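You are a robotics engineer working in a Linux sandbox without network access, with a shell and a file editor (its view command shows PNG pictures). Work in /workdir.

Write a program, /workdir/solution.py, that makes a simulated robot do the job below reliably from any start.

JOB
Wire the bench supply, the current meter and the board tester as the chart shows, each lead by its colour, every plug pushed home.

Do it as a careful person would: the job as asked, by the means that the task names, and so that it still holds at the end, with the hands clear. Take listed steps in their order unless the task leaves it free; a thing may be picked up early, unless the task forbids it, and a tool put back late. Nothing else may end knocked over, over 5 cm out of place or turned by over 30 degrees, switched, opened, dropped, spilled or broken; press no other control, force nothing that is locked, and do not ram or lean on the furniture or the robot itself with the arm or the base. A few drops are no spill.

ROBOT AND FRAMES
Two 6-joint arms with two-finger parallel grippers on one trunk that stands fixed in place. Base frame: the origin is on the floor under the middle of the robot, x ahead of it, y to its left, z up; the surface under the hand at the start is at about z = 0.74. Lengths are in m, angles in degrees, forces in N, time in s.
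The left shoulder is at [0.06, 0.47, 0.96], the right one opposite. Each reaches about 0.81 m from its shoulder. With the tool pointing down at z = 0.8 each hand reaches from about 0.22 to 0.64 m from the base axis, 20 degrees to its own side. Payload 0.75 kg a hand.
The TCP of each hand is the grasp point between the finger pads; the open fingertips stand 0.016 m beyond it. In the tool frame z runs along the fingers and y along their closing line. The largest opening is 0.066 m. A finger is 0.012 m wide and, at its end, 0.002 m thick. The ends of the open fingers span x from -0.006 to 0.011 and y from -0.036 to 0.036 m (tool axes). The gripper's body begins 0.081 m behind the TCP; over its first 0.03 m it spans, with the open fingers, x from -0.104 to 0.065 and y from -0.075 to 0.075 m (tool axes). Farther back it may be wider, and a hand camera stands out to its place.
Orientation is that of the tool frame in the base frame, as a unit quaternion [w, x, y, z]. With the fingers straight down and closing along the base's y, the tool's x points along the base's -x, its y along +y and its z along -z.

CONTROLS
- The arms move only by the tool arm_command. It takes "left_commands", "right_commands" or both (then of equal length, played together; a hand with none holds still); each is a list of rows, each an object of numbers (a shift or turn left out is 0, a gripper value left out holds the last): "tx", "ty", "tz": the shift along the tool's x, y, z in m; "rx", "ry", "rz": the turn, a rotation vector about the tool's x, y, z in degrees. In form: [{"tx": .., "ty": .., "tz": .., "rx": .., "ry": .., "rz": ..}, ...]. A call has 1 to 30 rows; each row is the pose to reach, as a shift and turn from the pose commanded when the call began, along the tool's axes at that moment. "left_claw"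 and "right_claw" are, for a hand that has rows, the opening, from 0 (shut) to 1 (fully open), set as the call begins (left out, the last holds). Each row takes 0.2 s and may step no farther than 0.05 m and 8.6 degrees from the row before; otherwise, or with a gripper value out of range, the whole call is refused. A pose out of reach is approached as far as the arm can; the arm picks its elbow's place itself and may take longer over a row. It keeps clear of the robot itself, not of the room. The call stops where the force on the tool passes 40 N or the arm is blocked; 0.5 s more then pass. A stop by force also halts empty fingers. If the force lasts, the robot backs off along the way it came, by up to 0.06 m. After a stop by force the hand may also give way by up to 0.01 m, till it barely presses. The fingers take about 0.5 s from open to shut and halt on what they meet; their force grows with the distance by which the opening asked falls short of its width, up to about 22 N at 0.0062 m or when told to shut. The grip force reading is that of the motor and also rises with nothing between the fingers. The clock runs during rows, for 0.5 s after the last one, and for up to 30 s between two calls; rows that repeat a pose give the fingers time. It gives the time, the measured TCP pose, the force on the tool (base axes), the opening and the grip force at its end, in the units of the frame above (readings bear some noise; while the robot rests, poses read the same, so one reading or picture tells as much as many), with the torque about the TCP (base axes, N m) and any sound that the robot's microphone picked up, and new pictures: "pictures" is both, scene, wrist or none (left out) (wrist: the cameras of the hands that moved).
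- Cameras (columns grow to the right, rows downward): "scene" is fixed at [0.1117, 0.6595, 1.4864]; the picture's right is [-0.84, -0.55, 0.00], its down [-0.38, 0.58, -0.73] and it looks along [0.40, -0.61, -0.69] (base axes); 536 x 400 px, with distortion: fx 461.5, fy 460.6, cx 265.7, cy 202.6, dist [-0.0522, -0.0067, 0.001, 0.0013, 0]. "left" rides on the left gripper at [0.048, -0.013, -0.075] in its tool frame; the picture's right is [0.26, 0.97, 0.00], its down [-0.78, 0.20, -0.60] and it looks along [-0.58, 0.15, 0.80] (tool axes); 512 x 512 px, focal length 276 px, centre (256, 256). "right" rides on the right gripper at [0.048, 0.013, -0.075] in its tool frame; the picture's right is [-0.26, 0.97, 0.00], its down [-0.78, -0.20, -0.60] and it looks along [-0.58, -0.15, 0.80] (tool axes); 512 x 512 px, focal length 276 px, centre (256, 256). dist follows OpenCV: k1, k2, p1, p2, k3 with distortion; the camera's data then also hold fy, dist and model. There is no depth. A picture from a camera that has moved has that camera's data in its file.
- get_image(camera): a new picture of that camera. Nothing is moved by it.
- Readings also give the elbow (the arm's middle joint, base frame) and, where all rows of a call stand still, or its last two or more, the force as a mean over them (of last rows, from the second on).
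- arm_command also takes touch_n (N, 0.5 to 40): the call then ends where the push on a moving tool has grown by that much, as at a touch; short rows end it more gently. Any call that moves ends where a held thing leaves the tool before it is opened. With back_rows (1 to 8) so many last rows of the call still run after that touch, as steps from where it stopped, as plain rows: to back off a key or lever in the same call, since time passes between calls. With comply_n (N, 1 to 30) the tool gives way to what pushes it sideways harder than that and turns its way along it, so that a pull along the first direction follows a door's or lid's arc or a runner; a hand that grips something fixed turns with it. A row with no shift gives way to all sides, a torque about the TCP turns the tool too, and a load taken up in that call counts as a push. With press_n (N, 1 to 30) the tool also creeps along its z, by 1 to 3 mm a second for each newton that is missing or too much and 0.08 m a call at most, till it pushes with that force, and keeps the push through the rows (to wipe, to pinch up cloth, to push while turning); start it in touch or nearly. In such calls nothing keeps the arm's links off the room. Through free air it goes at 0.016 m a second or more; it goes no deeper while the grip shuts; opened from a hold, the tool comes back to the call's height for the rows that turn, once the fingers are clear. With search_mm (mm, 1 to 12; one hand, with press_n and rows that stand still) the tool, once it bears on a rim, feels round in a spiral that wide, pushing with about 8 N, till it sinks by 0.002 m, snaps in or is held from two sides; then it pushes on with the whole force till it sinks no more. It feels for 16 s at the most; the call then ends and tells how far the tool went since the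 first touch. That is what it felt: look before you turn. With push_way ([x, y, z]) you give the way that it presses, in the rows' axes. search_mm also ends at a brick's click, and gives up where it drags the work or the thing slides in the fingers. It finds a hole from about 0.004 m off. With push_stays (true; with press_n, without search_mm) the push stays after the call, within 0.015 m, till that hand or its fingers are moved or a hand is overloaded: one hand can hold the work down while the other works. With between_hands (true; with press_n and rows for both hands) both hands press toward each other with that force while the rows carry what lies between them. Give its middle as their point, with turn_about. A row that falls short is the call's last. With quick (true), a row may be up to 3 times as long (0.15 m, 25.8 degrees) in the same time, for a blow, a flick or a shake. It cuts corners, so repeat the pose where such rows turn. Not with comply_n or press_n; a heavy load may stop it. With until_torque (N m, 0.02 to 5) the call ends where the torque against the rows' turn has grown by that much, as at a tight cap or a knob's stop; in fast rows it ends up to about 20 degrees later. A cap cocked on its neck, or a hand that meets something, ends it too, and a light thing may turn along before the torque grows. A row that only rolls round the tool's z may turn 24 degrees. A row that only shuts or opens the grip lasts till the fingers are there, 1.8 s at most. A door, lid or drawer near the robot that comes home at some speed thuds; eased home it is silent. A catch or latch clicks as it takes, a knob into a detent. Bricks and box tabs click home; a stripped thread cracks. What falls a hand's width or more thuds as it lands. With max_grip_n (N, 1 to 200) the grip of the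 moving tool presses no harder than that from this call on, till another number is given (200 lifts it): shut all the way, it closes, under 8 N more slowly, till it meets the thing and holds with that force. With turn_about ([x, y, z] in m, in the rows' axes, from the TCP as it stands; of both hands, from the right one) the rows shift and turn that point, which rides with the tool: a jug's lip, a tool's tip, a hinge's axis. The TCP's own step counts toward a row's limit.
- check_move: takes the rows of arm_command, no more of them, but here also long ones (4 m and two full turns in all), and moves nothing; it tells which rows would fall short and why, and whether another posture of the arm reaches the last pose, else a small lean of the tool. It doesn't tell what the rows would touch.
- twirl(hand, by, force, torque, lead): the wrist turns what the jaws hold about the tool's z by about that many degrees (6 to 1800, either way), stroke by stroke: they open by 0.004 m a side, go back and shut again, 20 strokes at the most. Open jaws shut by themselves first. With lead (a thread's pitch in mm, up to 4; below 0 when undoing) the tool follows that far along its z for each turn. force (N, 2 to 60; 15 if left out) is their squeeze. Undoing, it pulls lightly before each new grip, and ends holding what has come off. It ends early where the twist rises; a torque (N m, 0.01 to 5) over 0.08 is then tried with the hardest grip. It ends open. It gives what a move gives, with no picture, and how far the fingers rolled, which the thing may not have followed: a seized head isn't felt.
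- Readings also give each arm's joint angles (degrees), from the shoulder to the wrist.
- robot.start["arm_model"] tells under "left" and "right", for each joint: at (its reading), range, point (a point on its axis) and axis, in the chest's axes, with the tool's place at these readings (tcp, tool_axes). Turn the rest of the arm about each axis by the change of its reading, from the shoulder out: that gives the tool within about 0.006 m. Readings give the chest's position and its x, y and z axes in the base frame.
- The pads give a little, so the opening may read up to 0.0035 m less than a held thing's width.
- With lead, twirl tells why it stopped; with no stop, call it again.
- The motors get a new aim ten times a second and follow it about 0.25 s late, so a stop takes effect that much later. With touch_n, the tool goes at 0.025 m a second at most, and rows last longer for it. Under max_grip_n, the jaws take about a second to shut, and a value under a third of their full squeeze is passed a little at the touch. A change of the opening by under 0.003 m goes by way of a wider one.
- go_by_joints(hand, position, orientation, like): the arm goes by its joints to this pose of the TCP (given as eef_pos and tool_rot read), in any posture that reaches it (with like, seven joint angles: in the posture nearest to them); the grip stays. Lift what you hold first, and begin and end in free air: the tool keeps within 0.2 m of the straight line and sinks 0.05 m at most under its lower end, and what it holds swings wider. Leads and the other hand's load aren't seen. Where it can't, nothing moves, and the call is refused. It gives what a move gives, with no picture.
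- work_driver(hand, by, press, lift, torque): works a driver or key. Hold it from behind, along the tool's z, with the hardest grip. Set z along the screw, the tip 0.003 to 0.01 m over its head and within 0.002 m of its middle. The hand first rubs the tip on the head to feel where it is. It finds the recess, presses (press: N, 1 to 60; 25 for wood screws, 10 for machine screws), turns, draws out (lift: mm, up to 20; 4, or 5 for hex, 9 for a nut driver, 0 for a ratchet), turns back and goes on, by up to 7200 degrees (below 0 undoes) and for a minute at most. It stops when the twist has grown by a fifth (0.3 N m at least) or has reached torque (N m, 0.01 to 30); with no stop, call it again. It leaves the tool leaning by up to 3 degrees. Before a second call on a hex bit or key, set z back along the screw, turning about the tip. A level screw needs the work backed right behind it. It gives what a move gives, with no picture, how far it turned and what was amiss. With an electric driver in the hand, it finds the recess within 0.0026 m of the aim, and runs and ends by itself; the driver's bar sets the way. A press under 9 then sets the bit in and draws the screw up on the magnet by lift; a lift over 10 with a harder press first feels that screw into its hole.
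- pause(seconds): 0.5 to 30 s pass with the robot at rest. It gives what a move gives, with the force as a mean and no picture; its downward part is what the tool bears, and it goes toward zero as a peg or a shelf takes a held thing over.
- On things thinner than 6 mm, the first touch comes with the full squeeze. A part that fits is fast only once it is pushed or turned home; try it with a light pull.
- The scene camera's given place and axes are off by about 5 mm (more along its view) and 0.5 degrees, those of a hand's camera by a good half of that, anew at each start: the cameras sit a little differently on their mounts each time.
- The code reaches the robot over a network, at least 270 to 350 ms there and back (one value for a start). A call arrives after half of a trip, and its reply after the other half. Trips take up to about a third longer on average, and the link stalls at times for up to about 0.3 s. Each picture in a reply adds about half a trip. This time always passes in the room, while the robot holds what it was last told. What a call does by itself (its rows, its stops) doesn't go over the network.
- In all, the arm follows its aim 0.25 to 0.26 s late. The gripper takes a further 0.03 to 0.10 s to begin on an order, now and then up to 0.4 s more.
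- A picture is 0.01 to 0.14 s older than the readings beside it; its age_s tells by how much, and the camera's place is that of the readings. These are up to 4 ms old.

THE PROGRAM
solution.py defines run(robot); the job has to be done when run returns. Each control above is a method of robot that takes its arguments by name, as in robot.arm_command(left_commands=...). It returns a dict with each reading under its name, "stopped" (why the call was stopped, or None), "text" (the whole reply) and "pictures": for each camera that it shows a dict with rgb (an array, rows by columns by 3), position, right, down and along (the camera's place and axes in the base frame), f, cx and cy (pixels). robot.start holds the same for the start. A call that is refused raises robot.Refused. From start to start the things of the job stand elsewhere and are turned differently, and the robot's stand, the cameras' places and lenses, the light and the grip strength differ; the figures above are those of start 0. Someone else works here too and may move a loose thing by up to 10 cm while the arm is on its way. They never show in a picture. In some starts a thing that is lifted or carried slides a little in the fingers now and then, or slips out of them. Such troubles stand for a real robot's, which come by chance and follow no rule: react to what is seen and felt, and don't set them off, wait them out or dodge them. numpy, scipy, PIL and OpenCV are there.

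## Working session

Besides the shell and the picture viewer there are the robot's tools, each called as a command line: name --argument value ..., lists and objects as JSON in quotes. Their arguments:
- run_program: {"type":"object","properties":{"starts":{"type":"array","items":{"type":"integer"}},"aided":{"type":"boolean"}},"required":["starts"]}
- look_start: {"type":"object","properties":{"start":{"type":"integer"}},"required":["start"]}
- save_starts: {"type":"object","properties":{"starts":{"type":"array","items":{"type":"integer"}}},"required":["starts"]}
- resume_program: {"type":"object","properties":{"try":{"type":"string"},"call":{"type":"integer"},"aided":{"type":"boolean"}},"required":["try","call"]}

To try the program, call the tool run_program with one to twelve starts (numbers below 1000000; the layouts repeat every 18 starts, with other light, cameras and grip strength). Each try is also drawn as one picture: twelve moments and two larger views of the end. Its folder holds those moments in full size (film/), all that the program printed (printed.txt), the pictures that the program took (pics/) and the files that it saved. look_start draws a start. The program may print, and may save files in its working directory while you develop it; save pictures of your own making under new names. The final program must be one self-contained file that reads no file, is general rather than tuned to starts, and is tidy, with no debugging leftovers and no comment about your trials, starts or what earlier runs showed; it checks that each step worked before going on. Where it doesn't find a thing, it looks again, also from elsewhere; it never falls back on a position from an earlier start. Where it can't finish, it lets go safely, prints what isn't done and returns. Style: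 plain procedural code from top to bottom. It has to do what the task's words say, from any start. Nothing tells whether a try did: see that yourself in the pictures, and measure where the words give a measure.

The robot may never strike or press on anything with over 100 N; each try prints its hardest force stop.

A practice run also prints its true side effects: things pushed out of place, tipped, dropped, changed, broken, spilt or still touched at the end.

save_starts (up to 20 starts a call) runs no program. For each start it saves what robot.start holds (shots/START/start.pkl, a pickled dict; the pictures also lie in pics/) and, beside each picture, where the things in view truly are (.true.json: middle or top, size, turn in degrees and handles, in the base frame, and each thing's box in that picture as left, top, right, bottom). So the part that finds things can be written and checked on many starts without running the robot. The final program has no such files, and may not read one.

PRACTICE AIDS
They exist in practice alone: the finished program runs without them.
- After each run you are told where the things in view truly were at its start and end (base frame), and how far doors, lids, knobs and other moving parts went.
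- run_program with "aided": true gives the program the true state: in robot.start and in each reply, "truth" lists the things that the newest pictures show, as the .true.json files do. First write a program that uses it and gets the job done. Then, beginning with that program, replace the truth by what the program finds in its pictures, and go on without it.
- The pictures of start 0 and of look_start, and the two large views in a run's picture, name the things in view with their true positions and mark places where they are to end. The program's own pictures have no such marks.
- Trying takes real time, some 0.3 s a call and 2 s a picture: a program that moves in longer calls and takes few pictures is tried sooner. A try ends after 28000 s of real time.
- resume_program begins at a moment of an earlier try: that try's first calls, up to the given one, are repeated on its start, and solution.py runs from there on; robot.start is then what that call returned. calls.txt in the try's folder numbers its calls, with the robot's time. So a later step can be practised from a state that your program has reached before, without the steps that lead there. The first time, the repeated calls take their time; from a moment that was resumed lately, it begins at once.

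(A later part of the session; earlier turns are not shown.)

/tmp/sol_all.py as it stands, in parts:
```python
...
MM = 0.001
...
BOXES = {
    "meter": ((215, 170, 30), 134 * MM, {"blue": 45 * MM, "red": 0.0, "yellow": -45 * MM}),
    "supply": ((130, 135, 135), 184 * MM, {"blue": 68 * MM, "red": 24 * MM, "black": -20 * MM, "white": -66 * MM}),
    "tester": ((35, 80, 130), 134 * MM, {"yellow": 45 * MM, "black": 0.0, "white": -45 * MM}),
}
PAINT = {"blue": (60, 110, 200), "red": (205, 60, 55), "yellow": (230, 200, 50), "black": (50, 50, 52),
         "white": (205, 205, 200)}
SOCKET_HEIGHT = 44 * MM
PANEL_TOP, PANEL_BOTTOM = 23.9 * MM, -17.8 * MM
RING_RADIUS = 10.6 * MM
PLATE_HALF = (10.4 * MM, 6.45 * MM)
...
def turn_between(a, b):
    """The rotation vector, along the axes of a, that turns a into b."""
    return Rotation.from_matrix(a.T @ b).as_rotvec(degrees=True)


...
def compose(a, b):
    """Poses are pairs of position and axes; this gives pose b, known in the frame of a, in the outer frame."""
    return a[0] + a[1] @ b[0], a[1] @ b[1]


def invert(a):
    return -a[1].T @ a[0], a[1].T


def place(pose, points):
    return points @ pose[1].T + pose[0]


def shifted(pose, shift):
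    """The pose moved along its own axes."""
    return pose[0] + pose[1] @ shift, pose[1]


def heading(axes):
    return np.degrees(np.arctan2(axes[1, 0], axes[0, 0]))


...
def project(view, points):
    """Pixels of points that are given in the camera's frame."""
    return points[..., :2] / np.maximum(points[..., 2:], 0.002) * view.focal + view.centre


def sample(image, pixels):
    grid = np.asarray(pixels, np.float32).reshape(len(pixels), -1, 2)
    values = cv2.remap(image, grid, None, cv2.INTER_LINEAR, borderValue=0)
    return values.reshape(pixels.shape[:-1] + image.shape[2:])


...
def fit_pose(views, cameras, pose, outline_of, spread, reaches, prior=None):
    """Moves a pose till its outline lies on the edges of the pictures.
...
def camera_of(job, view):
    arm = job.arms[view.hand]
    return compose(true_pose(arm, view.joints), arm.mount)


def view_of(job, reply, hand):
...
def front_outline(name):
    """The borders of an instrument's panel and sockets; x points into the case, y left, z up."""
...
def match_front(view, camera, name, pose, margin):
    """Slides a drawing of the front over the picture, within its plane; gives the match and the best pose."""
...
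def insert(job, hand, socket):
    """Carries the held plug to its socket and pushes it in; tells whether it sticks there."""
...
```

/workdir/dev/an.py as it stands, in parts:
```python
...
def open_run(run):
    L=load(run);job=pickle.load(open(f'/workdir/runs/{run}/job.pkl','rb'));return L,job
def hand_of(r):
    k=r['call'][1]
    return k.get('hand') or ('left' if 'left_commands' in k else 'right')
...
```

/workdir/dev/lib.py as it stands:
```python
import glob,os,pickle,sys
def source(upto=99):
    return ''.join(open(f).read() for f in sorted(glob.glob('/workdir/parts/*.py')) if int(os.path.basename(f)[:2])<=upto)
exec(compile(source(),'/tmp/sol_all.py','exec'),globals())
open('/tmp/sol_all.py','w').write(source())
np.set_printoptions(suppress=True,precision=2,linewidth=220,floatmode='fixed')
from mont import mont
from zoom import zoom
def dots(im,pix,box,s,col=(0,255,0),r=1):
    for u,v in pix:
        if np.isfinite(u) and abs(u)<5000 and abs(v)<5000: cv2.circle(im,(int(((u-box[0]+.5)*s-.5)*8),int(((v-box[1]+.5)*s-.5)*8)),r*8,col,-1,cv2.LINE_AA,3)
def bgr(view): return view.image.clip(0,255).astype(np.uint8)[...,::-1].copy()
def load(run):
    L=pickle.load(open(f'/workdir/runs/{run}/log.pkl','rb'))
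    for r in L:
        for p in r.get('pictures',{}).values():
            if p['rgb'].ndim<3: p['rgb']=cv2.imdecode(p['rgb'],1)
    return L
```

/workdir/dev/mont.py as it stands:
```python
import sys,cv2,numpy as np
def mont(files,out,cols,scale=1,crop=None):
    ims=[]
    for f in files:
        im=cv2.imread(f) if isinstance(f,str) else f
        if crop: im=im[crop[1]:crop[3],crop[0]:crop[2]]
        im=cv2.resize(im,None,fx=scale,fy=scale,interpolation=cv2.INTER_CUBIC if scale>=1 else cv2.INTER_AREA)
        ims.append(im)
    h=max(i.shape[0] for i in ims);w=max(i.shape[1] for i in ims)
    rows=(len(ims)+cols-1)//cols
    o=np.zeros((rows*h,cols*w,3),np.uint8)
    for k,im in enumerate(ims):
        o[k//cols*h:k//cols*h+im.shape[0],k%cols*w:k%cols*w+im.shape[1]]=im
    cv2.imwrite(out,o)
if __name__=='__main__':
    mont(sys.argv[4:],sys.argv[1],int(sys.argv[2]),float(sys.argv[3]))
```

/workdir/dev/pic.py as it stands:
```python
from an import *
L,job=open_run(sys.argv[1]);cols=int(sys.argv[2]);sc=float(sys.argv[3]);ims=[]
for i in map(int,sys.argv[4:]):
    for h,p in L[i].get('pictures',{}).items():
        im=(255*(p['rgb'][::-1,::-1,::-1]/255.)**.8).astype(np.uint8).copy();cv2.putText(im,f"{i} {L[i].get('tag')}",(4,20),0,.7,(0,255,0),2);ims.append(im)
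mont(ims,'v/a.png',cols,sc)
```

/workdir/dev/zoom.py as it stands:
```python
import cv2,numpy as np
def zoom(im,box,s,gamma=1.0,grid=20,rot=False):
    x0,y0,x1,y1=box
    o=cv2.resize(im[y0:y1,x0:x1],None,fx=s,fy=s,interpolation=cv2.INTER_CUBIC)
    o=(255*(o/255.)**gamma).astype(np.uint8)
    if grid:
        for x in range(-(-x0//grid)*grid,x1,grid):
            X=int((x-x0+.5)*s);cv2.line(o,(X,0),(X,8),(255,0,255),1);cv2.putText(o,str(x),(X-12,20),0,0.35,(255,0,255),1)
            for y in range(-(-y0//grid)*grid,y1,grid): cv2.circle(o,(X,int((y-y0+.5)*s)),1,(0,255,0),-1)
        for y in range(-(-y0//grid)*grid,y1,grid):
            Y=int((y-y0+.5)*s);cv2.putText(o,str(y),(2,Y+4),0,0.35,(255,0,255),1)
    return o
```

run_program --starts '[30,34,28,5,2,3,6,7]'

```text
start 30: the program ran to its end; ended at 4840 s after 2161 calls; force stops 0; side effects: none; picture: runs/017_start30/film.png
truly, at the start (base frame, m): yellow patch lead middle [0.284, 0.012, 0.742]; yellow patch plug middle [0.306, 0.244, 0.746], turned -5.0 degrees; yellow patch plug middle [0.262, -0.221, 0.746], turned -6.0 degrees; blue patch lead middle [0.352, 0.141, 0.743]; blue patch plug middle [0.356, 0.31, 0.746], turned -2.0 degrees; blue patch plug middle [0.347, -0.028, 0.746], turned -2.0 degrees; white patch lead middle [0.436, -0.164, 0.743]; white patch plug middle [0.455, 0.003, 0.746], turned -6.0 degrees; white patch plug middle [0.417, -0.332, 0.744], turned -7.0 degrees; red patch lead middle [0.372, 0.032, 0.743]; red patch plug middle [0.386, 0.204, 0.746], turned -4.0 degrees; red patch plug middle [0.359, -0.139, 0.746], turned -4.0 degrees; black patch lead middle [0.45, -0.012, 0.743]; black patch plug middle [0.437, 0.159, 0.746], turned 0.0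 degrees; black patch plug middle [0.471, -0.183, 0.746], turned 7.0 degrees; scrap tray middle [0.385, 0.4, 0.749], turned -90.0 degrees
truly, at the end (base frame, m): yellow patch lead middle [0.403, 0.006, 0.77]; yellow patch plug middle [0.479, 0.16, 0.784], turned -90.0 degrees; yellow patch plug middle [0.479, -0.18, 0.784], turned 90.0 degrees; blue patch lead middle [0.341, 0.208, 0.757]; blue patch plug middle [0.476, 0.25, 0.784], turned -90.0 degrees; blue patch plug middle [0.334, 0.109, 0.746], turned -89.0 degrees; white patch lead middle [0.413, -0.165, 0.761]; white patch plug middle [0.475, -0.27, 0.784], turned 90.0 degrees; red patch lead middle [0.325, 0.162, 0.765]; red patch plug middle [0.479, 0.205, 0.784], turned 91.0 degrees; black patch lead middle [0.403, -0.125, 0.761]; black patch plug middle [0.479, -0.225, 0.784], turned 90.0 degrees; reel spindle middle [0.275, -0.445, 0.776], turned -90.0 degrees; black spacer middle [0.299, -0.403, 0.757], turned -90.0 degrees; black spacer middle [0.253, -0.403, 0.757], turned -90.0 degrees; red toe clamp middle [0.345, -0.406, 0.757], turned -90.0 degrees
Not plugged home: red at the supply, blue at the supply
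snapped 8 calls 2162 cpu 234

start 34: the program ran to its end; ended at 1113 s after 490 calls; force stops 0; side effects: none; picture: runs/017_start34/film.png
truly, at the start (base frame, m): yellow patch lead middle [0.305, -0.017, 0.742]; yellow patch plug middle [0.308, 0.216, 0.746], turned -2.0 degrees; yellow patch plug middle [0.295, -0.251, 0.746], turned -5.0 degrees; blue patch lead middle [0.324, -0.003, 0.744]; blue patch plug middle [0.356, 0.163, 0.746], turned -10.0 degrees; blue patch plug middle [0.286, -0.166, 0.746], turned -13.0 degrees; white patch lead middle [0.353, -0.157, 0.742]; white patch plug middle [0.344, 0.011, 0.744], turned 3.0 degrees; white patch plug middle [0.363, -0.326, 0.744], turned 3.0 degrees; red patch lead middle [0.405, 0.069, 0.743]; red patch plug middle [0.42, 0.241, 0.746], turned -5.0 degrees; red patch plug middle [0.39, -0.102, 0.746], turned -5.0 degrees; black patch lead middle [0.456, -0.005, 0.743]; black patch plug middle [0.452, 0.167, 0.746], turned 1.0 degrees; black patch plug middle [0.46, -0.177, 0.746], turned 1.0 degrees; black spacer middle [0.299, -0.403, 0.757], turned -90.0 degrees
truly, at the end (base frame, m): yellow patch lead middle [0.393, -0.009, 0.769]; yellow patch plug middle [0.479, 0.16, 0.784], turned -90.0 degrees; yellow patch plug middle [0.479, -0.18, 0.784], turned 90.0 degrees; blue patch lead middle [0.398, 0.153, 0.771]; blue patch plug middle [0.476, 0.25, 0.785], turned -90.0 degrees; white patch lead middle [0.399, -0.171, 0.769]; white patch plug middle [0.476, -0.27, 0.784], turned 90.0 degrees; red patch lead middle [0.398, 0.108, 0.768]; red patch plug middle [0.479, 0.205, 0.784], turned -90.0 degrees; black patch lead middle [0.399, -0.124, 0.767]; black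 patch plug middle [0.479, -0.225, 0.784], turned 89.0 degrees; reel spindle middle [0.275, -0.445, 0.776], turned -90.0 degrees; black spacer middle [0.253, -0.403, 0.757], turned -90.0 degrees; black spacer middle [0.299, -0.403, 0.757], turned -90.0 degrees; red toe clamp middle [0.345, -0.406, 0.757], turned -90.0 degrees; brass thumb nut middle [0.253, -0.489, 0.754], turned -90.0 degrees
All five leads are plugged home.
snapped 10 calls 491 cpu 59

start 28: the program ran to its end; ended at 3043 s after 976 calls; force stops 1, the hardest at 40 N; side effects: none; picture: runs/017_start28/film.png
truly, at the start (base frame, m): yellow patch lead middle [0.209, 0.108, 0.742]; yellow patch plug middle [0.208, 0.341, 0.746], turned 0.0 degrees; blue patch lead middle [0.319, 0.114, 0.743]; blue patch plug middle [0.328, 0.284, 0.746], turned -8.0 degrees; blue patch plug middle [0.28, -0.051, 0.746], turned -8.0 degrees; white patch lead middle [0.287, -0.035, 0.742]; white patch plug middle [0.304, 0.133, 0.744], turned -6.0 degrees; white patch plug middle [0.27, -0.203, 0.744], turned -6.0 degrees; red patch lead middle [0.405, 0.063, 0.743]; red patch plug middle [0.399, 0.235, 0.746], turned -1.0 degrees; red patch plug middle [0.435, -0.106, 0.746], turned 15.0 degrees; black patch lead middle [0.406, -0.038, 0.744]; black patch plug middle [0.422, 0.134, 0.746], turned -2.0 degrees; black patch plug middle [0.387, -0.209, 0.746], turned -6.0 degrees; black spacer middle [0.299, -0.403, 0.757], turned -90.0 degrees; red toe clamp middle [0.345, -0.406, 0.757], turned -90.0 degrees
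truly, at the end (base frame, m): yellow patch lead middle [0.393, -0.006, 0.77]; yellow patch plug middle [0.479, 0.16, 0.784], turned -90.0 degrees; yellow patch plug middle [0.479, -0.18, 0.784], turned 89.0 degrees; blue patch lead middle [0.397, 0.152, 0.767]; blue patch plug middle [0.476, 0.25, 0.784], turned -89.0 degrees; blue patch plug middle [0.476, 0.058, 0.784], turned 90.0 degrees; white patch lead middle [0.372, -0.024, 0.759]; white patch plug middle [0.475, -0.076, 0.784], turned -90.0 degrees; white patch plug middle [0.436, -0.027, 0.748], turned -115.0 degrees; red patch lead middle [0.399, 0.109, 0.766]; red patch plug middle [0.479, 0.205, 0.784], turned -90.0 degrees; red patch plug middle [0.479, 0.014, 0.784], turned 90.0 degrees; black patch lead middle [0.399, -0.125, 0.768]; black patch plug middle [0.479, -0.03, 0.784], turned -90.0 degrees; black patch plug middle [0.479, -0.225, 0.784], turned 90.0 degrees; reel spindle middle [0.275, -0.445, 0.776], turned -90.0 degrees
Not plugged home: white at the tester
snapped 9 calls 977 cpu 195

start 5: the program ran to its end; ended at 1097 s after 465 calls; force stops 0; side effects: none; picture: runs/017_start5/film.png
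truly, at the start (base frame, m): yellow patch lead middle [0.254, -0.076, 0.742]; yellow patch plug middle [0.225, 0.156, 0.746], turned 7.0 degrees; yellow patch plug middle [0.283, -0.308, 0.746], turned 7.0 degrees; blue patch lead middle [0.308, 0.057, 0.743]; blue patch plug middle [0.336, 0.224, 0.746], turned -10.0 degrees; blue patch plug middle [0.281, -0.11, 0.746], turned -7.0 degrees; white patch lead middle [0.355, -0.13, 0.742]; white patch plug middle [0.338, 0.038, 0.744], turned 6.0 degrees; white patch plug middle [0.375, -0.298, 0.744], turned 6.0 degrees; red patch lead middle [0.388, 0.045, 0.745]; red patch plug middle [0.428, 0.211, 0.746], turned -11.0 degrees; red patch plug middle [0.371, -0.127, 0.746], turned -5.0 degrees; black patch lead middle [0.422, -0.035, 0.743]; black patch plug middle [0.412, 0.137, 0.746], turned 3.0 degrees; black patch plug middle [0.433, -0.206, 0.746], turned 3.0 degrees; scrap tray middle [0.385, 0.4, 0.749], turned -90.0 degrees
truly, at the end (base frame, m): yellow patch lead middle [0.394, -0.009, 0.768]; yellow patch plug middle [0.479, 0.16, 0.784], turned -90.0 degrees; yellow patch plug middle [0.479, -0.18, 0.784], turned 90.0 degrees; blue patch lead middle [0.398, 0.153, 0.769]; blue patch plug middle [0.475, 0.25, 0.785], turned -90.0 degrees; blue patch plug middle [0.476, 0.058, 0.784], turned 90.0 degrees; white patch lead middle [0.399, -0.172, 0.768]; white patch plug middle [0.475, -0.076, 0.784], turned -90.0 degrees; white patch plug middle [0.475, -0.27, 0.784], turned 90.0 degrees; red patch lead middle [0.399, 0.112, 0.768]; red patch plug middle [0.479, 0.205, 0.784], turned -89.0 degrees; red patch plug middle [0.479, 0.014, 0.784], turned 90.0 degrees; black patch lead middle [0.399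, -0.124, 0.766]; black patch plug middle [0.479, -0.03, 0.784], turned -90.0 degrees; black patch plug middle [0.479, -0.225, 0.784], turned 89.0 degrees; reel spindle middle [0.275, -0.445, 0.776], turned -90.0 degrees
All five leads are plugged home.
snapped 10 calls 466 cpu 58

start 2: the program ran to its end; ended at 1160 s after 514 calls; force stops 1, the hardest at 40 N; side effects: none; picture: runs/017_start2/film.png
truly, at the start (base frame, m): yellow patch lead middle [0.288, 0.161, 0.742]; yellow patch plug middle [0.303, 0.395, 0.746], turned -3.0 degrees; yellow patch plug middle [0.274, -0.072, 0.746], turned -3.0 degrees; blue patch lead middle [0.324, 0.045, 0.743]; blue patch plug middle [0.314, 0.214, 0.746], turned 3.0 degrees; blue patch plug middle [0.334, -0.123, 0.746], turned 3.0 degrees; white patch lead middle [0.384, -0.099, 0.742]; white patch plug middle [0.36, 0.068, 0.744], turned 8.0 degrees; white patch plug middle [0.407, -0.266, 0.744], turned 8.0 degrees; red patch lead middle [0.408, 0.073, 0.743]; red patch plug middle [0.414, 0.246, 0.746], turned -2.0 degrees; red patch plug middle [0.402, -0.099, 0.746], turned -2.0 degrees; black patch lead middle [0.497, -0.022, 0.743]; black patch plug middle [0.512, 0.15, 0.746], turned -5.0 degrees; black patch plug middle [0.481, -0.193, 0.746], turned -5.0 degrees; scrap tray middle [0.435, 0.45, 0.749], turned -90.0 degrees
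truly, at the end (base frame, m): yellow patch lead middle [0.443, 0.041, 0.769]; yellow patch plug middle [0.529, 0.21, 0.784], turned -90.0 degrees; yellow patch plug middle [0.529, -0.13, 0.784], turned 90.0 degrees; blue patch lead middle [0.448, 0.201, 0.771]; blue patch plug middle [0.525, 0.299, 0.785], turned -88.0 degrees; blue patch plug middle [0.525, 0.108, 0.785], turned 91.0 degrees; white patch lead middle [0.449, -0.121, 0.769]; white patch plug middle [0.526, -0.026, 0.784], turned -90.0 degrees; red patch lead middle [0.448, 0.159, 0.768]; red patch plug middle [0.529, 0.255, 0.784], turned -90.0 degrees; red patch plug middle [0.528, 0.064, 0.784], turned 90.0 degrees; black patch lead middle [0.449, -0.076, 0.767]; black patch plug middle [0.529, 0.02, 0.784], turned -90.0 degrees; black patch plug middle [0.529, -0.175, 0.784], turned 90.0 degrees; reel spindle middle [0.325, -0.395, 0.776], turned -90.0 degrees; black spacer middle [0.303, -0.353, 0.757], turned -90.0 degrees
All five leads are plugged home.
snapped 10 calls 515 cpu 55

start 3: the program ran to its end; ended at 1128 s after 488 calls; force stops 0; side effects: none; picture: runs/017_start3/film.png
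truly, at the start (base frame, m): yellow patch lead middle [0.36, 0.053, 0.742]; yellow patch plug middle [0.296, 0.277, 0.746], turned 16.0 degrees; yellow patch plug middle [0.425, -0.172, 0.746], turned 15.0 degrees; blue patch lead middle [0.374, 0.184, 0.743]; blue patch plug middle [0.393, 0.352, 0.746], turned -7.0 degrees; blue patch plug middle [0.353, 0.017, 0.746], turned -7.0 degrees; white patch lead middle [0.373, -0.039, 0.744]; white patch plug middle [0.384, 0.129, 0.744], turned -4.0 degrees; white patch plug middle [0.369, -0.207, 0.744], turned -2.0 degrees; red patch lead middle [0.444, 0.173, 0.743]; red patch plug middle [0.476, 0.343, 0.746], turned -11.0 degrees; red patch plug middle [0.412, 0.004, 0.746], turned -11.0 degrees; black patch lead middle [0.482, 0.008, 0.743]; black patch plug middle [0.493, 0.18, 0.746], turned -4.0 degrees; black patch plug middle [0.471, -0.163, 0.746], turned -4.0 degrees; black spacer middle [0.349, -0.353, 0.757], turned -90.0 degrees
truly, at the end (base frame, m): yellow patch lead middle [0.448, 0.038, 0.764]; yellow patch plug middle [0.529, 0.21, 0.784], turned -97.0 degrees; yellow patch plug middle [0.529, -0.13, 0.784], turned 171.0 degrees; blue patch lead middle [0.449, 0.191, 0.769]; blue patch plug middle [0.526, 0.3, 0.784], turned -90.0 degrees; blue patch plug middle [0.526, 0.108, 0.784], turned 90.0 degrees; white patch lead middle [0.449, -0.119, 0.769]; white patch plug middle [0.525, -0.026, 0.784], turned -90.0 degrees; white patch plug middle [0.525, -0.22, 0.784], turned 90.0 degrees; red patch lead middle [0.448, 0.159, 0.767]; red patch plug middle [0.529, 0.255, 0.784], turned -90.0 degrees; red patch plug middle [0.529, 0.064, 0.784], turned 90.0 degrees; black patch lead middle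 [0.455, -0.068, 0.769]; black patch plug middle [0.529, 0.02, 0.784], turned -90.0 degrees; black patch plug middle [0.529, -0.175, 0.784], turned 90.0 degrees; reel spindle middle [0.325, -0.395, 0.776], turned -90.0 degrees
All five leads are plugged home.
snapped 10 calls 489 cpu 57

start 6: the program ran to its end; ended at 1037 s after 450 calls; force stops 0; side effects: none; picture: runs/017_start6/film.png
truly, at the start (base frame, m): yellow patch lead middle [0.259, 0.045, 0.742]; yellow patch plug middle [0.294, 0.276, 0.746], turned -9.0 degrees; blue patch lead middle [0.358, -0.012, 0.743]; blue patch plug middle [0.338, 0.156, 0.746], turned 7.0 degrees; blue patch plug middle [0.378, -0.179, 0.746], turned 7.0 degrees; white patch lead middle [0.314, -0.161, 0.742]; white patch plug middle [0.318, 0.008, 0.744], turned -1.0 degrees; white patch plug middle [0.311, -0.33, 0.744], turned -1.0 degrees; red patch lead middle [0.483, 0.2, 0.743]; red patch plug middle [0.536, 0.363, 0.746], turned -13.0 degrees; red patch plug middle [0.457, 0.027, 0.746], turned -13.0 degrees; black patch lead middle [0.418, -0.013, 0.743]; black patch plug middle [0.421, 0.159, 0.746], turned -1.0 degrees; black patch plug middle [0.415, -0.185, 0.746], turned -1.0 degrees; scrap tray middle [0.385, 0.4, 0.749], turned -90.0 degrees; black spacer middle [0.299, -0.403, 0.757], turned -90.0 degrees
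truly, at the end (base frame, m): yellow patch lead middle [0.393, -0.009, 0.768]; yellow patch plug middle [0.479, 0.16, 0.784], turned -90.0 degrees; yellow patch plug middle [0.479, -0.18, 0.784], turned 90.0 degrees; blue patch lead middle [0.398, 0.153, 0.769]; blue patch plug middle [0.476, 0.25, 0.784], turned -90.0 degrees; white patch lead middle [0.399, -0.172, 0.768]; red patch lead middle [0.399, 0.116, 0.767]; red patch plug middle [0.479, 0.205, 0.784], turned -90.0 degrees; black patch lead middle [0.4, -0.125, 0.766]; black patch plug middle [0.479, -0.225, 0.784], turned 90.0 degrees; reel spindle middle [0.275, -0.445, 0.776], turned -90.0 degrees; black spacer middle [0.299, -0.403, 0.757], turned -90.0 degrees; black spacer middle [0.253, -0.403, 0.757], turned -90.0 degrees; red toe clamp middle [0.345, -0.406, 0.757], turned -90.0 degrees; brass thumb nut middle [0.303, -0.489, 0.754], turned -90.0 degrees; brass thumb nut middle [0.253, -0.489, 0.754], turned -90.0 degrees
All five leads are plugged home.
snapped 10 calls 451 cpu 60

start 7: the program ran to its end; ended at 1088 s after 446 calls; force stops 0; side effects: none; picture: runs/017_start7/film.png
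truly, at the start (base frame, m): yellow patch lead middle [0.269, -0.065, 0.742]; yellow patch plug middle [0.257, 0.169, 0.746], turned 3.0 degrees; yellow patch plug middle [0.281, -0.298, 0.746], turned 3.0 degrees; blue patch lead middle [0.292, 0.04, 0.743]; blue patch plug middle [0.316, 0.206, 0.746], turned -8.0 degrees; blue patch plug middle [0.267, -0.127, 0.746], turned -9.0 degrees; white patch lead middle [0.365, -0.051, 0.742]; white patch plug middle [0.404, 0.113, 0.744], turned -14.0 degrees; white patch plug middle [0.325, -0.215, 0.744], turned -14.0 degrees; red patch lead middle [0.41, 0.128, 0.743]; red patch plug middle [0.394, 0.299, 0.746], turned 0.0 degrees; red patch plug middle [0.396, -0.045, 0.746], turned 0.0 degrees; black patch lead middle [0.428, -0.166, 0.743]; black patch plug middle [0.457, 0.004, 0.746], turned -10.0 degrees; black patch plug middle [0.398, -0.336, 0.746], turned -10.0 degrees; red toe clamp middle [0.345, -0.406, 0.757], turned -90.0 degrees
truly, at the end (base frame, m): yellow patch lead middle [0.393, -0.009, 0.769]; yellow patch plug middle [0.479, 0.16, 0.784], turned -90.0 degrees; yellow patch plug middle [0.479, -0.18, 0.784], turned 90.0 degrees; blue patch lead middle [0.398, 0.153, 0.77]; blue patch plug middle [0.476, 0.25, 0.785], turned -90.0 degrees; white patch lead middle [0.399, -0.171, 0.769]; white patch plug middle [0.475, -0.076, 0.784], turned -90.0 degrees; white patch plug middle [0.475, -0.27, 0.784], turned 90.0 degrees; red patch lead middle [0.397, 0.105, 0.767]; red patch plug middle [0.479, 0.205, 0.784], turned -90.0 degrees; red patch plug middle [0.479, 0.014, 0.784], turned 90.0 degrees; black patch lead middle [0.399, -0.126, 0.767]; black patch plug middle [0.479, -0.03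, 0.784], turned -90.0 degrees; black patch plug middle [0.479, -0.225, 0.784], turned 90.0 degrees; reel spindle middle [0.275, -0.445, 0.776], turned -90.0 degrees; black spacer middle [0.253, -0.403, 0.757], turned -90.0 degrees
All five leads are plugged home.
snapped 10 calls 447 cpu 64
```

```bash
cd /workdir; for r in 30 34 28 5 2 3 6 7; do echo == $r; python3 dev/ev.py 017_start$r | cut -c1-1300; done
```

```text
== 30
50 ~blue LPDLLPDS | 86 ~red LPDLLPDS | 115 ~white LLLP-c-LP-c-LLP-c-LP-c-L-SL-SL-SL-LPDS | 271 black-supp LLLLLLLLLLLL | 295 black-test LPIp* | 332 white-supp LPIp* | 359 white-test LLPIp* | 394 red-supply LLPI-pppDLPI-pppDLPI-pppDLPI-DLPI-pppDLPI-pppD | 652 red-meter L-SLPIp* | 710 blue-suppl LPI-<arr>DLPI-pppDLPI-pppDLPI-pppDLPI-pppDLPI-pppD | 966 blue-meter LLPIp* | 998 yellow-met LPIp* | 1029 yellow-tes L-SLPIp* | 1073 ?black-supp v- | 1076 ?red-supply v- | 1080 ?blue-suppl v- | 1086 black-supp L-SLPIp* | 1139 red-supply S | 1165 blue-suppl LPI-pppDLLPI-pppDLPI-pppDLPI-pppDLPI-pppDLPI-pppD | 1471 ?red-supply v- | 1475 ?blue-suppl v- | 1481 red-supply S | 1507 blue-suppl LLPI-pppDLPI-pppDLPI-pppDLPI-pppDLPI-pppDLPI-pppD | 1808 ?red-supply v- | 1812 ?blue-suppl v- | 1818 red-supply S | 1844 blue-suppl LLPI-pppDLPI-pppDLPI-pppDLPI-pppDLPI-pppDLPI-pppD | 2151 ?red-supply v- | 2155 ?blue-suppl v- | 
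== 34
37 ~blue LPDS | 54 ~white LPDL-SLPDS | 90 ~red LPDLLPDS | 123 black-supp FLPDLLPIp* | 169 black-test FLLPIp* | 203 red-supply LPIp* | 237 red-meter LPIp* | 275 white-supp LPIp* | 302 white-test LLPIpp* | 346 blue-suppl LPIp* | 375 blue-meter LLPIp* | 409 yellow-met LPIp* | 443 yellow-tes LLPIp* | 
== 28
31 ~black LPDLLPDS | 65 red-supply LPIp* | 98 red-meter LLPIp* | 135 black-supp LPI-DLPIp* | 186 black-test L-SLPIp* | 222 blue-suppl LPIp* | 253 blue-meter LLPIp* | 285 white-supp LFLPDLLNL-SLLNLPI-pppDLPIp* | 455 white-test L-SF-N-SLN-SL- | 531 yellow-met FLPDLP-c-<stop>LPIp* | 591 yellow-tes FLPDLPIp* | 644 ?white-test v- | 658 white-test L-SL-SF-N-SL- | 752 ?white-test v- | 765 white-test F-N-SFL-SF-N-SF-N- | 844 ?white-test v- | 857 white-test L-SL-SL-SL- | 962 ?white-test v- | 
== 5
31 ~white LPDS | 51 ~red LPDLLPDS | 82 black-supp LPIp* | 114 black-test LLPIp* | 153 red-supply LPIp* | 188 red-meter LLPIp* | 226 white-supp LPIp* | 256 white-test LPIp* | 293 blue-suppl LPI-DLPIp* | 338 blue-meter LLPIp* | 374 yellow-met FLPDLPIp* | 419 yellow-tes L-SLPIp* | 
== 2
32 ~white LPDS | 52 ~red LP-c-<stop>LPDLLPDS | 98 black-supp FLPDLPIp* | 146 black-test LLPIp* | 185 red-supply LPIp* | 220 red-meter LLPIp* | 260 white-supp LPI-DLLPI-DLPIp* | 327 white-test LLPIp* | 362 blue-suppl LPI-DLPIp* | 403 blue-meter LLPIp* | 437 yellow-met LPIp* | 468 yellow-tes LPIp* | 
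== 3
33 ~yellow LPDS | 49 ~blue LPDS | 68 ~red LPDLLPDS | 104 black-supp LPI-DLPIp* | 150 black-test LLPIp* | 185 red-supply LPIp* | 219 red-meter LLPIp* | 256 white-supp LPIpp* | 301 white-test LLPIp* | 332 blue-suppl LPIp* | 363 blue-meter L-SLPIp* | 399 yellow-met LSLPIp* | 446 yellow-tes LLPIp* | 
== 6
33 ~blue LPDL-SLPDS | 68 ~black LPDLLPDS | 103 red-supply FLPDLPIp* | 147 red-meter FL-SLPIp* | 181 black-supp LPIp* | 213 black-test LLPIp* | 250 blue-suppl LPIp* | 280 blue-meter LLPIp* | 312 white-supp LPIp* | 343 white-test LPIp* | 377 yellow-met LPIp* | 406 yellow-tes LPIp* | 
== 7
37 ~white LPDS | 52 ~red LPDLLPDS | 90 black-supp FLPDLPIp* | 135 black-test LLPIp* | 169 red-supply LPIp* | 203 red-meter L-SLPIp* | 241 white-supp LPIp* | 271 white-test LLPIp* | 302 blue-suppl LPIp* | 331 blue-meter L-SLPIp* | 364 yellow-met LPIp* | 398 yellow-tes L-SLPIp* | 
```

```bash
cd /workdir; python3 dev/ev.py 017_start30 0 50 | cut -c1-200; grep " survey .black red" runs/017_start30/events.txt | head -1; python3 dev/ev.py 017_start30 394 480; python3 dev/ev.py 017_start30 730 775;  python3 - <<'E'
import sys; sys.path.insert(0,'dev')
from an import *
for run in ('017_start30','017_start34','017_start28','017_start5'):
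    job=pickle.load(open(f'runs/{run}/job.pkl','rb'))
    print(run,job.table,{n:((b[0][:2]*1000).round(1),round(heading(b[1]),1)) for n,b in job.boxes.items()})
    for h,a in job.arms.items(): print(' ',h,a.offsets,a.shift*1000,(a.mount[0]-a.given_mount[0])*1000,turn_between(a.given_mount[1],a.mount[1]),sum(s.hand==h for s in job.sightings))
E
```

```text
5 learn_arm left -> True
16 learn_arm right -> True
27 survey [black red white blue yellow] -> None  [(428.3,156.2 h89) (466.8,-188.3 h-81)] [(379.7,203.2 h84) (351.6,-146.6 h-94)] [(409.4,-341.1 h-96)
50 clear_apron yellow
50 clear_apron blue
50   take blue-meter -> left p15 r0 FETCH
50     lifting_grip  -> left p15 r0 FETCH
50     look_again (352.8,312.1 h87) -> (352.2,312.6 h87) 125/0.98 125/0.35 121/0.57 125/0.98
27 survey [black red white blue yellow] -> None  [(428.3,156.2,746.1 h89 t0) (466.8,-188.3,746.1 h-81 t0)] [(379.7,203.2,746.1 h84 t0) (351.6,-146.6,746.1 h-94 t0)] [(409.4,-341.1,744.5 h-96 t0) (443.1,22.3,744.5 h97 t0)] [(352.8,312.1,746.1 h87 t0) (339.5,-38.0,746.1 h-91 t0)] [(302.0,245.6,746.1 h82 t0) (254.2,-228.4,746.1 h-95 t0)]
394 clear_apron yellow
394 clear_apron blue
394 plug_in red-supply
394   take red-supply -> left p30 r0 direct
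394     direct_grip  -> left p30 r0 direct
394     look_again (293.2,-147.3 h-88) -> (282.0,-163.7 h-91) 113/0.97 115/0.88 120/0.21 122/0.00
395     direct_grip  -> left p30 r0 direct
395     look_again (282.0,-163.7 h-91) -> (281.9,-164.0 h-91) 122/0.99 124/0.75 126/0.99
396     pick_up  -> True 136/0.93
401       close_on  -> True  gap 11.2 off [-0.9  0.3  0.3]
403   insert  -> False
405     measure_held  -> True 66/0.92 [ 0.1  0.  -0.3] [-0.2 -0.1 -0.6]
406     measure_held  -> True 67/0.92 [ 0.4  0.  -0.2] [ 0.4 -0.4  0. ]
406     push  -> -3.8
414     measure_held  -> True 67/0.93 [-0.4 -0.   0.2] [ 0.1 -0.3  0.2]
417     measure_held  -> True 67/0.95 [ 0.4  0.  -0.2] [0.3 0.4 0.1]
417     push  -> -3.6
425     measure_held  -> True 67/0.96 [-0.4 -0.   0.2] [-0.2 -0.5  0.1]
428     measure_held  -> True 67/0.91 [ 0.3  0.  -0.2] [0.2 0.4 0.1]
428     push  -> -3.8
436     measure_held  -> True 67/0.89 [-0.4 -0.   0.2] [-0.1 -0.3 -0. ]
438   put_down  -> None  [(356.9,17.0 h-30)]
442   take red-supply -> left p30 r0 direct
442     direct_grip  -> left p30 r0 direct
442     look_again (356.9,17.0 h-30) -> (356.7,20.7 h-27) 131/1.00 124/0.63 131/1.00
443     pick_up  -> True 136/0.97
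446       close_on  -> True  gap 11.2 off [ 1.6 -0.9  0.5]
448   insert  -> False
450     measure_held  -> True 69/0.90 [ 0.2  0.1 -0.2] [-0.1  1.  -0.3]
451     measure_held  -> True 70/0.92 [ 0.3  0.  -0.1] [ 0.5 -0.2 -0. ]
451     push  -> -3.2
459     measure_held  -> True 69/0.94 [-0.6 -0.1  0.3] [-0.3 -0.1  0.1]
462     measure_held  -> True 67/0.86 [ 0.3  0.  -0.1] [0.3 0.5 0.1]
462     push  -> -3.5
472     measure_held  -> True 69/0.97 [-0.5 -0.1  0.2] [-0.3 -0.4 -0.1]
475     measure_held  -> True 66/0.88 [ 0.2  0.1 -0.1] [0.2 0.6 0.3]
475     push  -> -4.0
736       close_on  -> True  gap 11.0 off [1.8 0.6 0.7]
738   insert  -> False
740     measure_held  -> True 69/0.98 [ 1.1  0.1 -0.3] [ 0.4  0.4 -0.3]
741     measure_held  -> True 67/0.92 [ 0.2 -0.  -0.1] [-0.4 -0.5 -0.2]
741     push  -> -1.3
749     measure_held  -> True 68/0.87 [-0.2 -0.   0.1] [ 0.  -0.5  0. ]
752     measure_held  -> True 67/0.92 [ 0.2  0.  -0.1] [-0.2  0.4  0.1]
752     push  -> -1.3
760     measure_held  -> True 68/0.86 [-0.1 -0.   0.1] [-0.2 -0.6  0. ]
763     measure_held  -> True 68/0.91 [-0.  0. -0.] [0.3 0.6 0.1]
763     push  -> -1.3
771     measure_held  -> True 68/0.88 [ 0. -0.  0.] [ 0.1 -0.6 -0.1]
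773   put_down  -> None  [(371.6,82.9 h-30)]
017_start30 0.7401054230781945 {'meter': (array([482.50, 189.00]), np.float64(-1.7)), 'tester': (array([ 483.20, -219.90]), np.float64(0.4)), 'supply': (array([482.00,  -4.90]), np.float64(0.4))}
  left [-0.00 -0.34  0.46  5.13 -0.51  2.64] [ 0.00 -0.00  1.50] [-2.26  2.91  2.96] [-0.06  0.59 -0.23] 10
  right [-0.00 -0.45  0.33  1.53  1.32  0.64] [-0.00 -0.00 -1.76] [2.15 2.60 4.59] [0.15 0.02 0.17] 12
017_start34 0.7400751911797457 {'meter': (array([495.20, 207.90]), np.float64(0.2)), 'supply': (array([495.90,  -7.20]), np.float64(0.2)), 'tester': (array([ 497.20, -222.20]), np.float64(0.2))}
  left [-0.16  0.16  0.47 -0.22 -2.19  0.20] [-0.16  1.21  3.73] [ 1.83 -2.20 -3.05] [-0.07  0.44  0.17] 13
  right [-0.46 -0.75  0.13  2.77 -2.13  2.58] [ 0.16 -1.21 -4.02] [-2.46  1.64  4.89] [-0.27 -0.01  0.18] 6
017_start28 0.7404881873935895 {'meter': (array([491.00, 202.00]), np.float64(-0.2)), 'supply': (array([490.20, -13.10]), np.float64(-0.2)), 'tester': (array([ 489.70, -228.10]), np.float64(-0.2))}
  left [-0.14  0.16 -0.48  0.88  0.45  2.06] [ 0.53 -0.56 -0.53] [ 5.34  0.26 -1.89] [ 0.02  0.25 -0.19] 13
  right [ 0.89  0.03 -0.08 -3.26  0.18 -0.15] [-0.53  0.56 -0.56] [ 0.63  3.16 -1.22] [-0.16 -0.17  0.14] 14
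017_start5 0.7397693204414134 {'meter': (array([486.90, 204.10]), np.float64(-0.3)), 'supply': (array([486.00, -10.70]), np.float64(-0.3)), 'tester': (array([ 485.00, -225.60]), np.float64(-0.3))}
  left [ 0.94  0.55  0.00 -2.11 -0.11 -1.26] [-0.45 -0.34  3.70] [ 2.50  0.74 -5.55] [ 0.22  0.17 -0.03] 11
  right [ 0.03 -0.49  0.22  0.03  1.53 -0.49] [ 0.45  0.34 -2.93] [-0.13  0.92 -2.66] [-0.07 -0.07  0.16] 12
```

```bash
cd /workdir; cat > dev/t36.py <<'E'
"""t36.py RUN calls...: why fronts were (not) sighted"""
from an import *
L,job=open_run(sys.argv[1]);print([(s.hand[0],s.name[0]) for s in job.sightings])
for i in map(int,sys.argv[2:]):
    r=L[i]
    if not r.get('pictures'): continue
    v=view_of(job,r,hand_of(r));camera=camera_of(job,v);out=[]
    for name in BOXES:
        match,pose=match_front(v,camera,name,job.boxes[name],(.03,.03))
        if match>.3:
            o=front_outline(name);fit=fit_pose([v],[camera],pose,lambda *_:o,(15,10,10,3,3,3),(6,4,3,2,2))
            out.append(f'{name} m{match:.2f} sh{fit.share:.2f} n{fit.count/len(o):.2f} {(fit.pose[0]-job.boxes[name][0])*1000}')
    print(i,v.hand,*out)
E
python3 dev/t36.py 017_start30 $(seq 1 26) 405 406; python3 dev/pic.py 017_start30 4 0.7 $(seq 1 15) 405 406
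```

```text
[('l', 'm'), ('l', 'm'), ('l', 'm'), ('l', 'm'), ('l', 'm'), ('l', 'm'), ('l', 'm'), ('l', 'm'), ('l', 'm'), ('r', 't'), ('r', 's'), ('r', 't'), ('r', 's'), ('r', 't'), ('r', 's'), ('r', 's'), ('r', 't'), ('r', 't'), ('r', 't'), ('r', 't'), ('r', 't'), ('l', 'm')]
5 left meter m0.74 sh1.00 n1.00 [-0.17 -0.01 -0.23] supply m0.50 sh0.27 n0.74 [  1.93  29.02 -32.52]
6 left meter m0.75 sh1.00 n1.00 [ 0.35  0.38 -0.10] supply m0.54 sh0.44 n1.00 [ 13.34 -25.14 -45.53]
7 left meter m0.74 sh1.00 n0.97 [-0.18  0.98 -0.17] supply m0.37 sh0.28 n0.44 [  5.66  28.80 -34.79]
8 left meter m0.74 sh1.00 n1.00 [ 0.01 -0.34 -0.40] supply m0.59 sh0.48 n0.97 [  9.39 -32.12 -39.01] tester m0.41 sh1.00 n0.30 [ -9.59 -25.94  -3.23]
9 left meter m0.76 sh1.00 n0.98 [-0.23 -0.19  0.05]
11 left meter m0.74 sh1.00 n0.99 [ 0.82 -0.45 -0.93] supply m0.50 sh0.50 n1.00 [  2.79  -7.42 -38.87]
13 left meter m0.74 sh1.00 n0.87 [-0.14 -0.29  0.38]
14 left meter m0.75 sh1.00 n0.99 [0.24 0.10 0.30]
15 left meter m0.73 sh1.00 n0.92 [ 0.32  0.53 -0.62]
17 right supply m0.58 sh1.00 n0.49 [ 0.44  0.10 -0.42] tester m0.67 sh1.00 n1.00 [ 0.17 -0.02 -0.25]
18 right meter m0.48 sh0.51 n0.65 [ -1.73 -23.99  -0.32] supply m0.67 sh1.00 n1.00 [-0.18 -0.01 -0.20] tester m0.68 sh1.00 n0.87 [ 0.19 -0.43 -0.32]
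19 right supply m0.64 sh1.00 n0.63 [-0.05  0.08  0.03] tester m0.65 sh1.00 n0.86 [ 0.40 -0.82  0.27]
20 right supply m0.62 sh1.00 n0.52 [ 0.28  0.17 -0.03]
21 right supply m0.66 sh1.00 n0.87 [ 0.02 -0.28  0.46]
22 right meter m0.62 sh0.95 n1.00 [-0.05 28.56 -2.35] supply m0.65 sh1.00 n1.00 [ 0.29 -0.26 -0.24] tester m0.68 sh1.00 n1.00 [ 0.80  0.68 -0.72]
24 right tester m0.61 sh1.00 n0.80 [-0.02  0.25 -0.05]
25 right tester m0.66 sh1.00 n0.92 [ 0.10 -0.25 -0.07]
26 right tester m0.60 sh1.00 n0.83 [ 0.06 -0.45 -0.57]
405 left meter m0.58 sh0.60 n0.24 [ -0.29 -26.90  -0.56] supply m0.58 sh0.41 n0.49 [  1.63 -20.35 -29.16]
```

View /workdir/v/a.png

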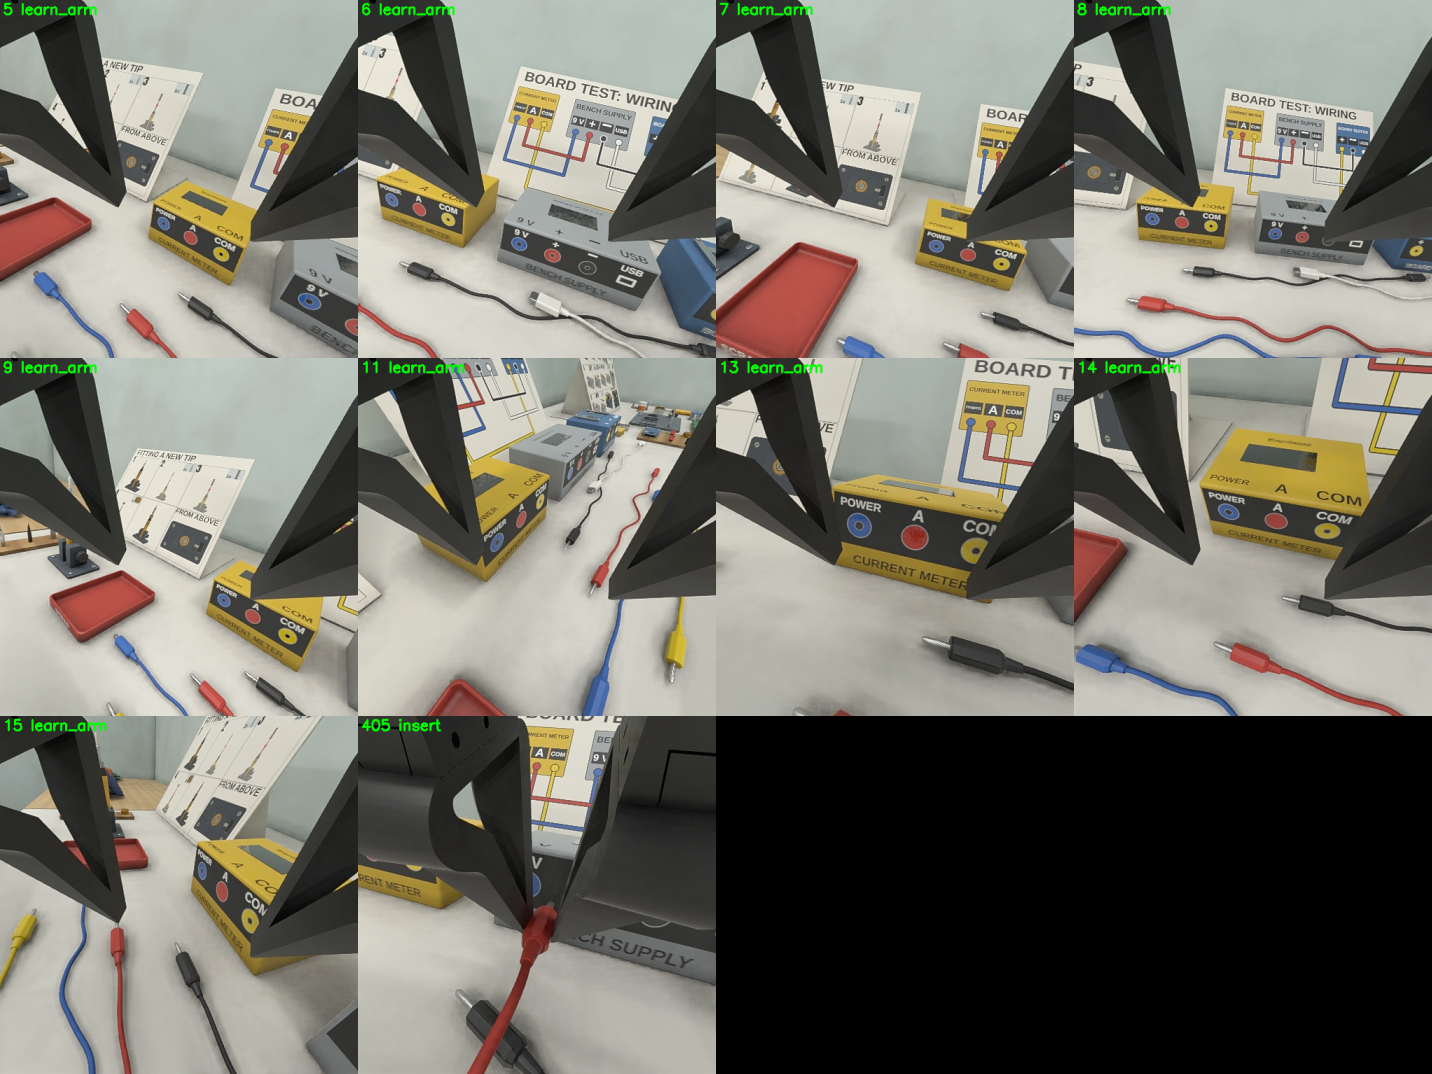

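```bash
cd /workdir; cat > dev/t37.py <<'E'
"""match quality at the true place against the best other peak, on all learn_arm pictures"""
from an import *
import lib
def variant(view,camera,name,pose,margin,mode):
    colour,width,sockets=BOXES[name];cell=1.5*MM
    low=26 if mode[0]=='a' else 36
    def grid(wide,high):
        columns,rows=int((width/2+wide)/cell),int(high/cell)
        return np.meshgrid(np.arange(-columns,columns+1)*cell,np.arange(-low-rows,19+rows)*cell)
    y,z=grid(0,0)
    drawing=np.where(((z>PANEL_BOTTOM)&(z<PANEL_TOP))[...,None],PAINT['black'],colour).astype(np.float32)
    drawing[z<-SOCKET_HEIGHT]=200
    for lead,middle in sockets.items():
        plate=(abs(y-middle)<PLATE_HALF[0])&(abs(z)<PLATE_HALF[1])
        drawing[plate if lead=='white' else np.hypot(y-middle,z)<RING_RADIUS]=PAINT[lead]
    y,z=grid(*margin)
    pixels=project(view,place(compose(invert(camera),pose),np.dstack([0*y,y,z])))
    seen=np.repeat((sample(view.clear,pixels)>1)[...,None],3,axis=2).astype(np.float32)
    image=sample(view.image,pixels)
    if 'l' in mode: image,drawing=100*np.log(image+10)-450,100*np.log(drawing+10)-450
    else: image,drawing=image-100,drawing-100
    image=image*seen
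    sums=lambda a,b:cv2.matchTemplate(a,b,cv2.TM_CCORR)
    ones=np.ones_like(drawing)
    count,mi,md=np.maximum(sums(seen,ones),1),sums(image,ones),sums(seen,drawing)
    sc=(sums(image**2,ones)-mi**2/count)*(sums(seen,drawing**2)-md**2/count)
    m=(sums(image,drawing)-mi*md/count)/np.sqrt(np.maximum(sc,1e6))
    m*=np.clip((count/ones.size-.2)/.25,0,1)*(.8+.2*count/ones.size)
    r,c=(np.array(m.shape)-1)//2;near=np.zeros(m.shape,bool);near[r-5:r+6,c-6:c+7]=True
    return m[near].max(),m[~near].max()
R={}
for run in sorted(glob.glob('runs/01[67]_*')):
    run=run[5:];L,job=open_run(run)
    if run=='017_start30': fix=lambda h,n:shifted(job.boxes['meter'],[0,-.215,0]) if h=='left' and n=='supply' else job.boxes[n]
    else: fix=lambda h,n:job.boxes[n]
    for i,r in enumerate(L[:30]):
        if r.get('pictures') and r['tag']=='learn_arm':
            v=view_of(job,r,hand_of(r));cam=camera_of(job,v)
            for n in BOXES:
                pose=fix(v.hand,n);o=front_outline(n);fit=fit_pose([v],[cam],pose,lambda *_:o,(15,10,10,3,3,3),(6,4,3,2,2))
                if fit.share>.8 and fit.count>.45*len(o) and np.linalg.norm(pose[0]-cam[0])<.4:
                    for mode in ('a','al','b','bl'): R.setdefault((n,mode),[]).append(variant(v,cam,n,fit.pose,(.3,.04),mode))
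for k,v in sorted(R.items()):
    v=np.array(v);d=v[:,0]-v[:,1];print(k,len(v),'true',np.percentile(v[:,0],(0,5,50)),'margin',np.percentile(d,(0,5,20,50)),'lost',(d<0).sum())
E
python3 dev/t37.py
```

```text
('meter', 'a') 93 true [0.71 0.72 0.75] margin [0.05 0.07 0.13 0.15] lost 0
('meter', 'al') 93 true [0.73 0.74 0.77] margin [0.04 0.07 0.11 0.13] lost 0
('meter', 'b') 93 true [0.73 0.76 0.79] margin [0.05 0.07 0.09 0.12] lost 0
('meter', 'bl') 93 true [0.76 0.77 0.80] margin [0.04 0.06 0.09 0.11] lost 0
('supply', 'a') 113 true [0.58 0.61 0.67] margin [-0.11 -0.02  0.04  0.07] lost 9
('supply', 'al') 113 true [0.64 0.67 0.73] margin [-0.02  0.04  0.11  0.14] lost 2
('supply', 'b') 113 true [0.69 0.73 0.79] margin [0.05 0.07 0.08 0.10] lost 0
('supply', 'bl') 113 true [0.71 0.75 0.81] margin [0.04 0.07 0.09 0.10] lost 0
('tester', 'a') 88 true [0.57 0.59 0.65] margin [0.17 0.18 0.21 0.25] lost 0
('tester', 'al') 88 true [0.54 0.55 0.61] margin [0.15 0.17 0.20 0.22] lost 0
('tester', 'b') 88 true [0.61 0.67 0.75] margin [-0.03  0.07  0.09  0.13] lost 2
('tester', 'bl') 88 true [0.59 0.65 0.71] margin [0.00 0.08 0.11 0.12] lost 0
```

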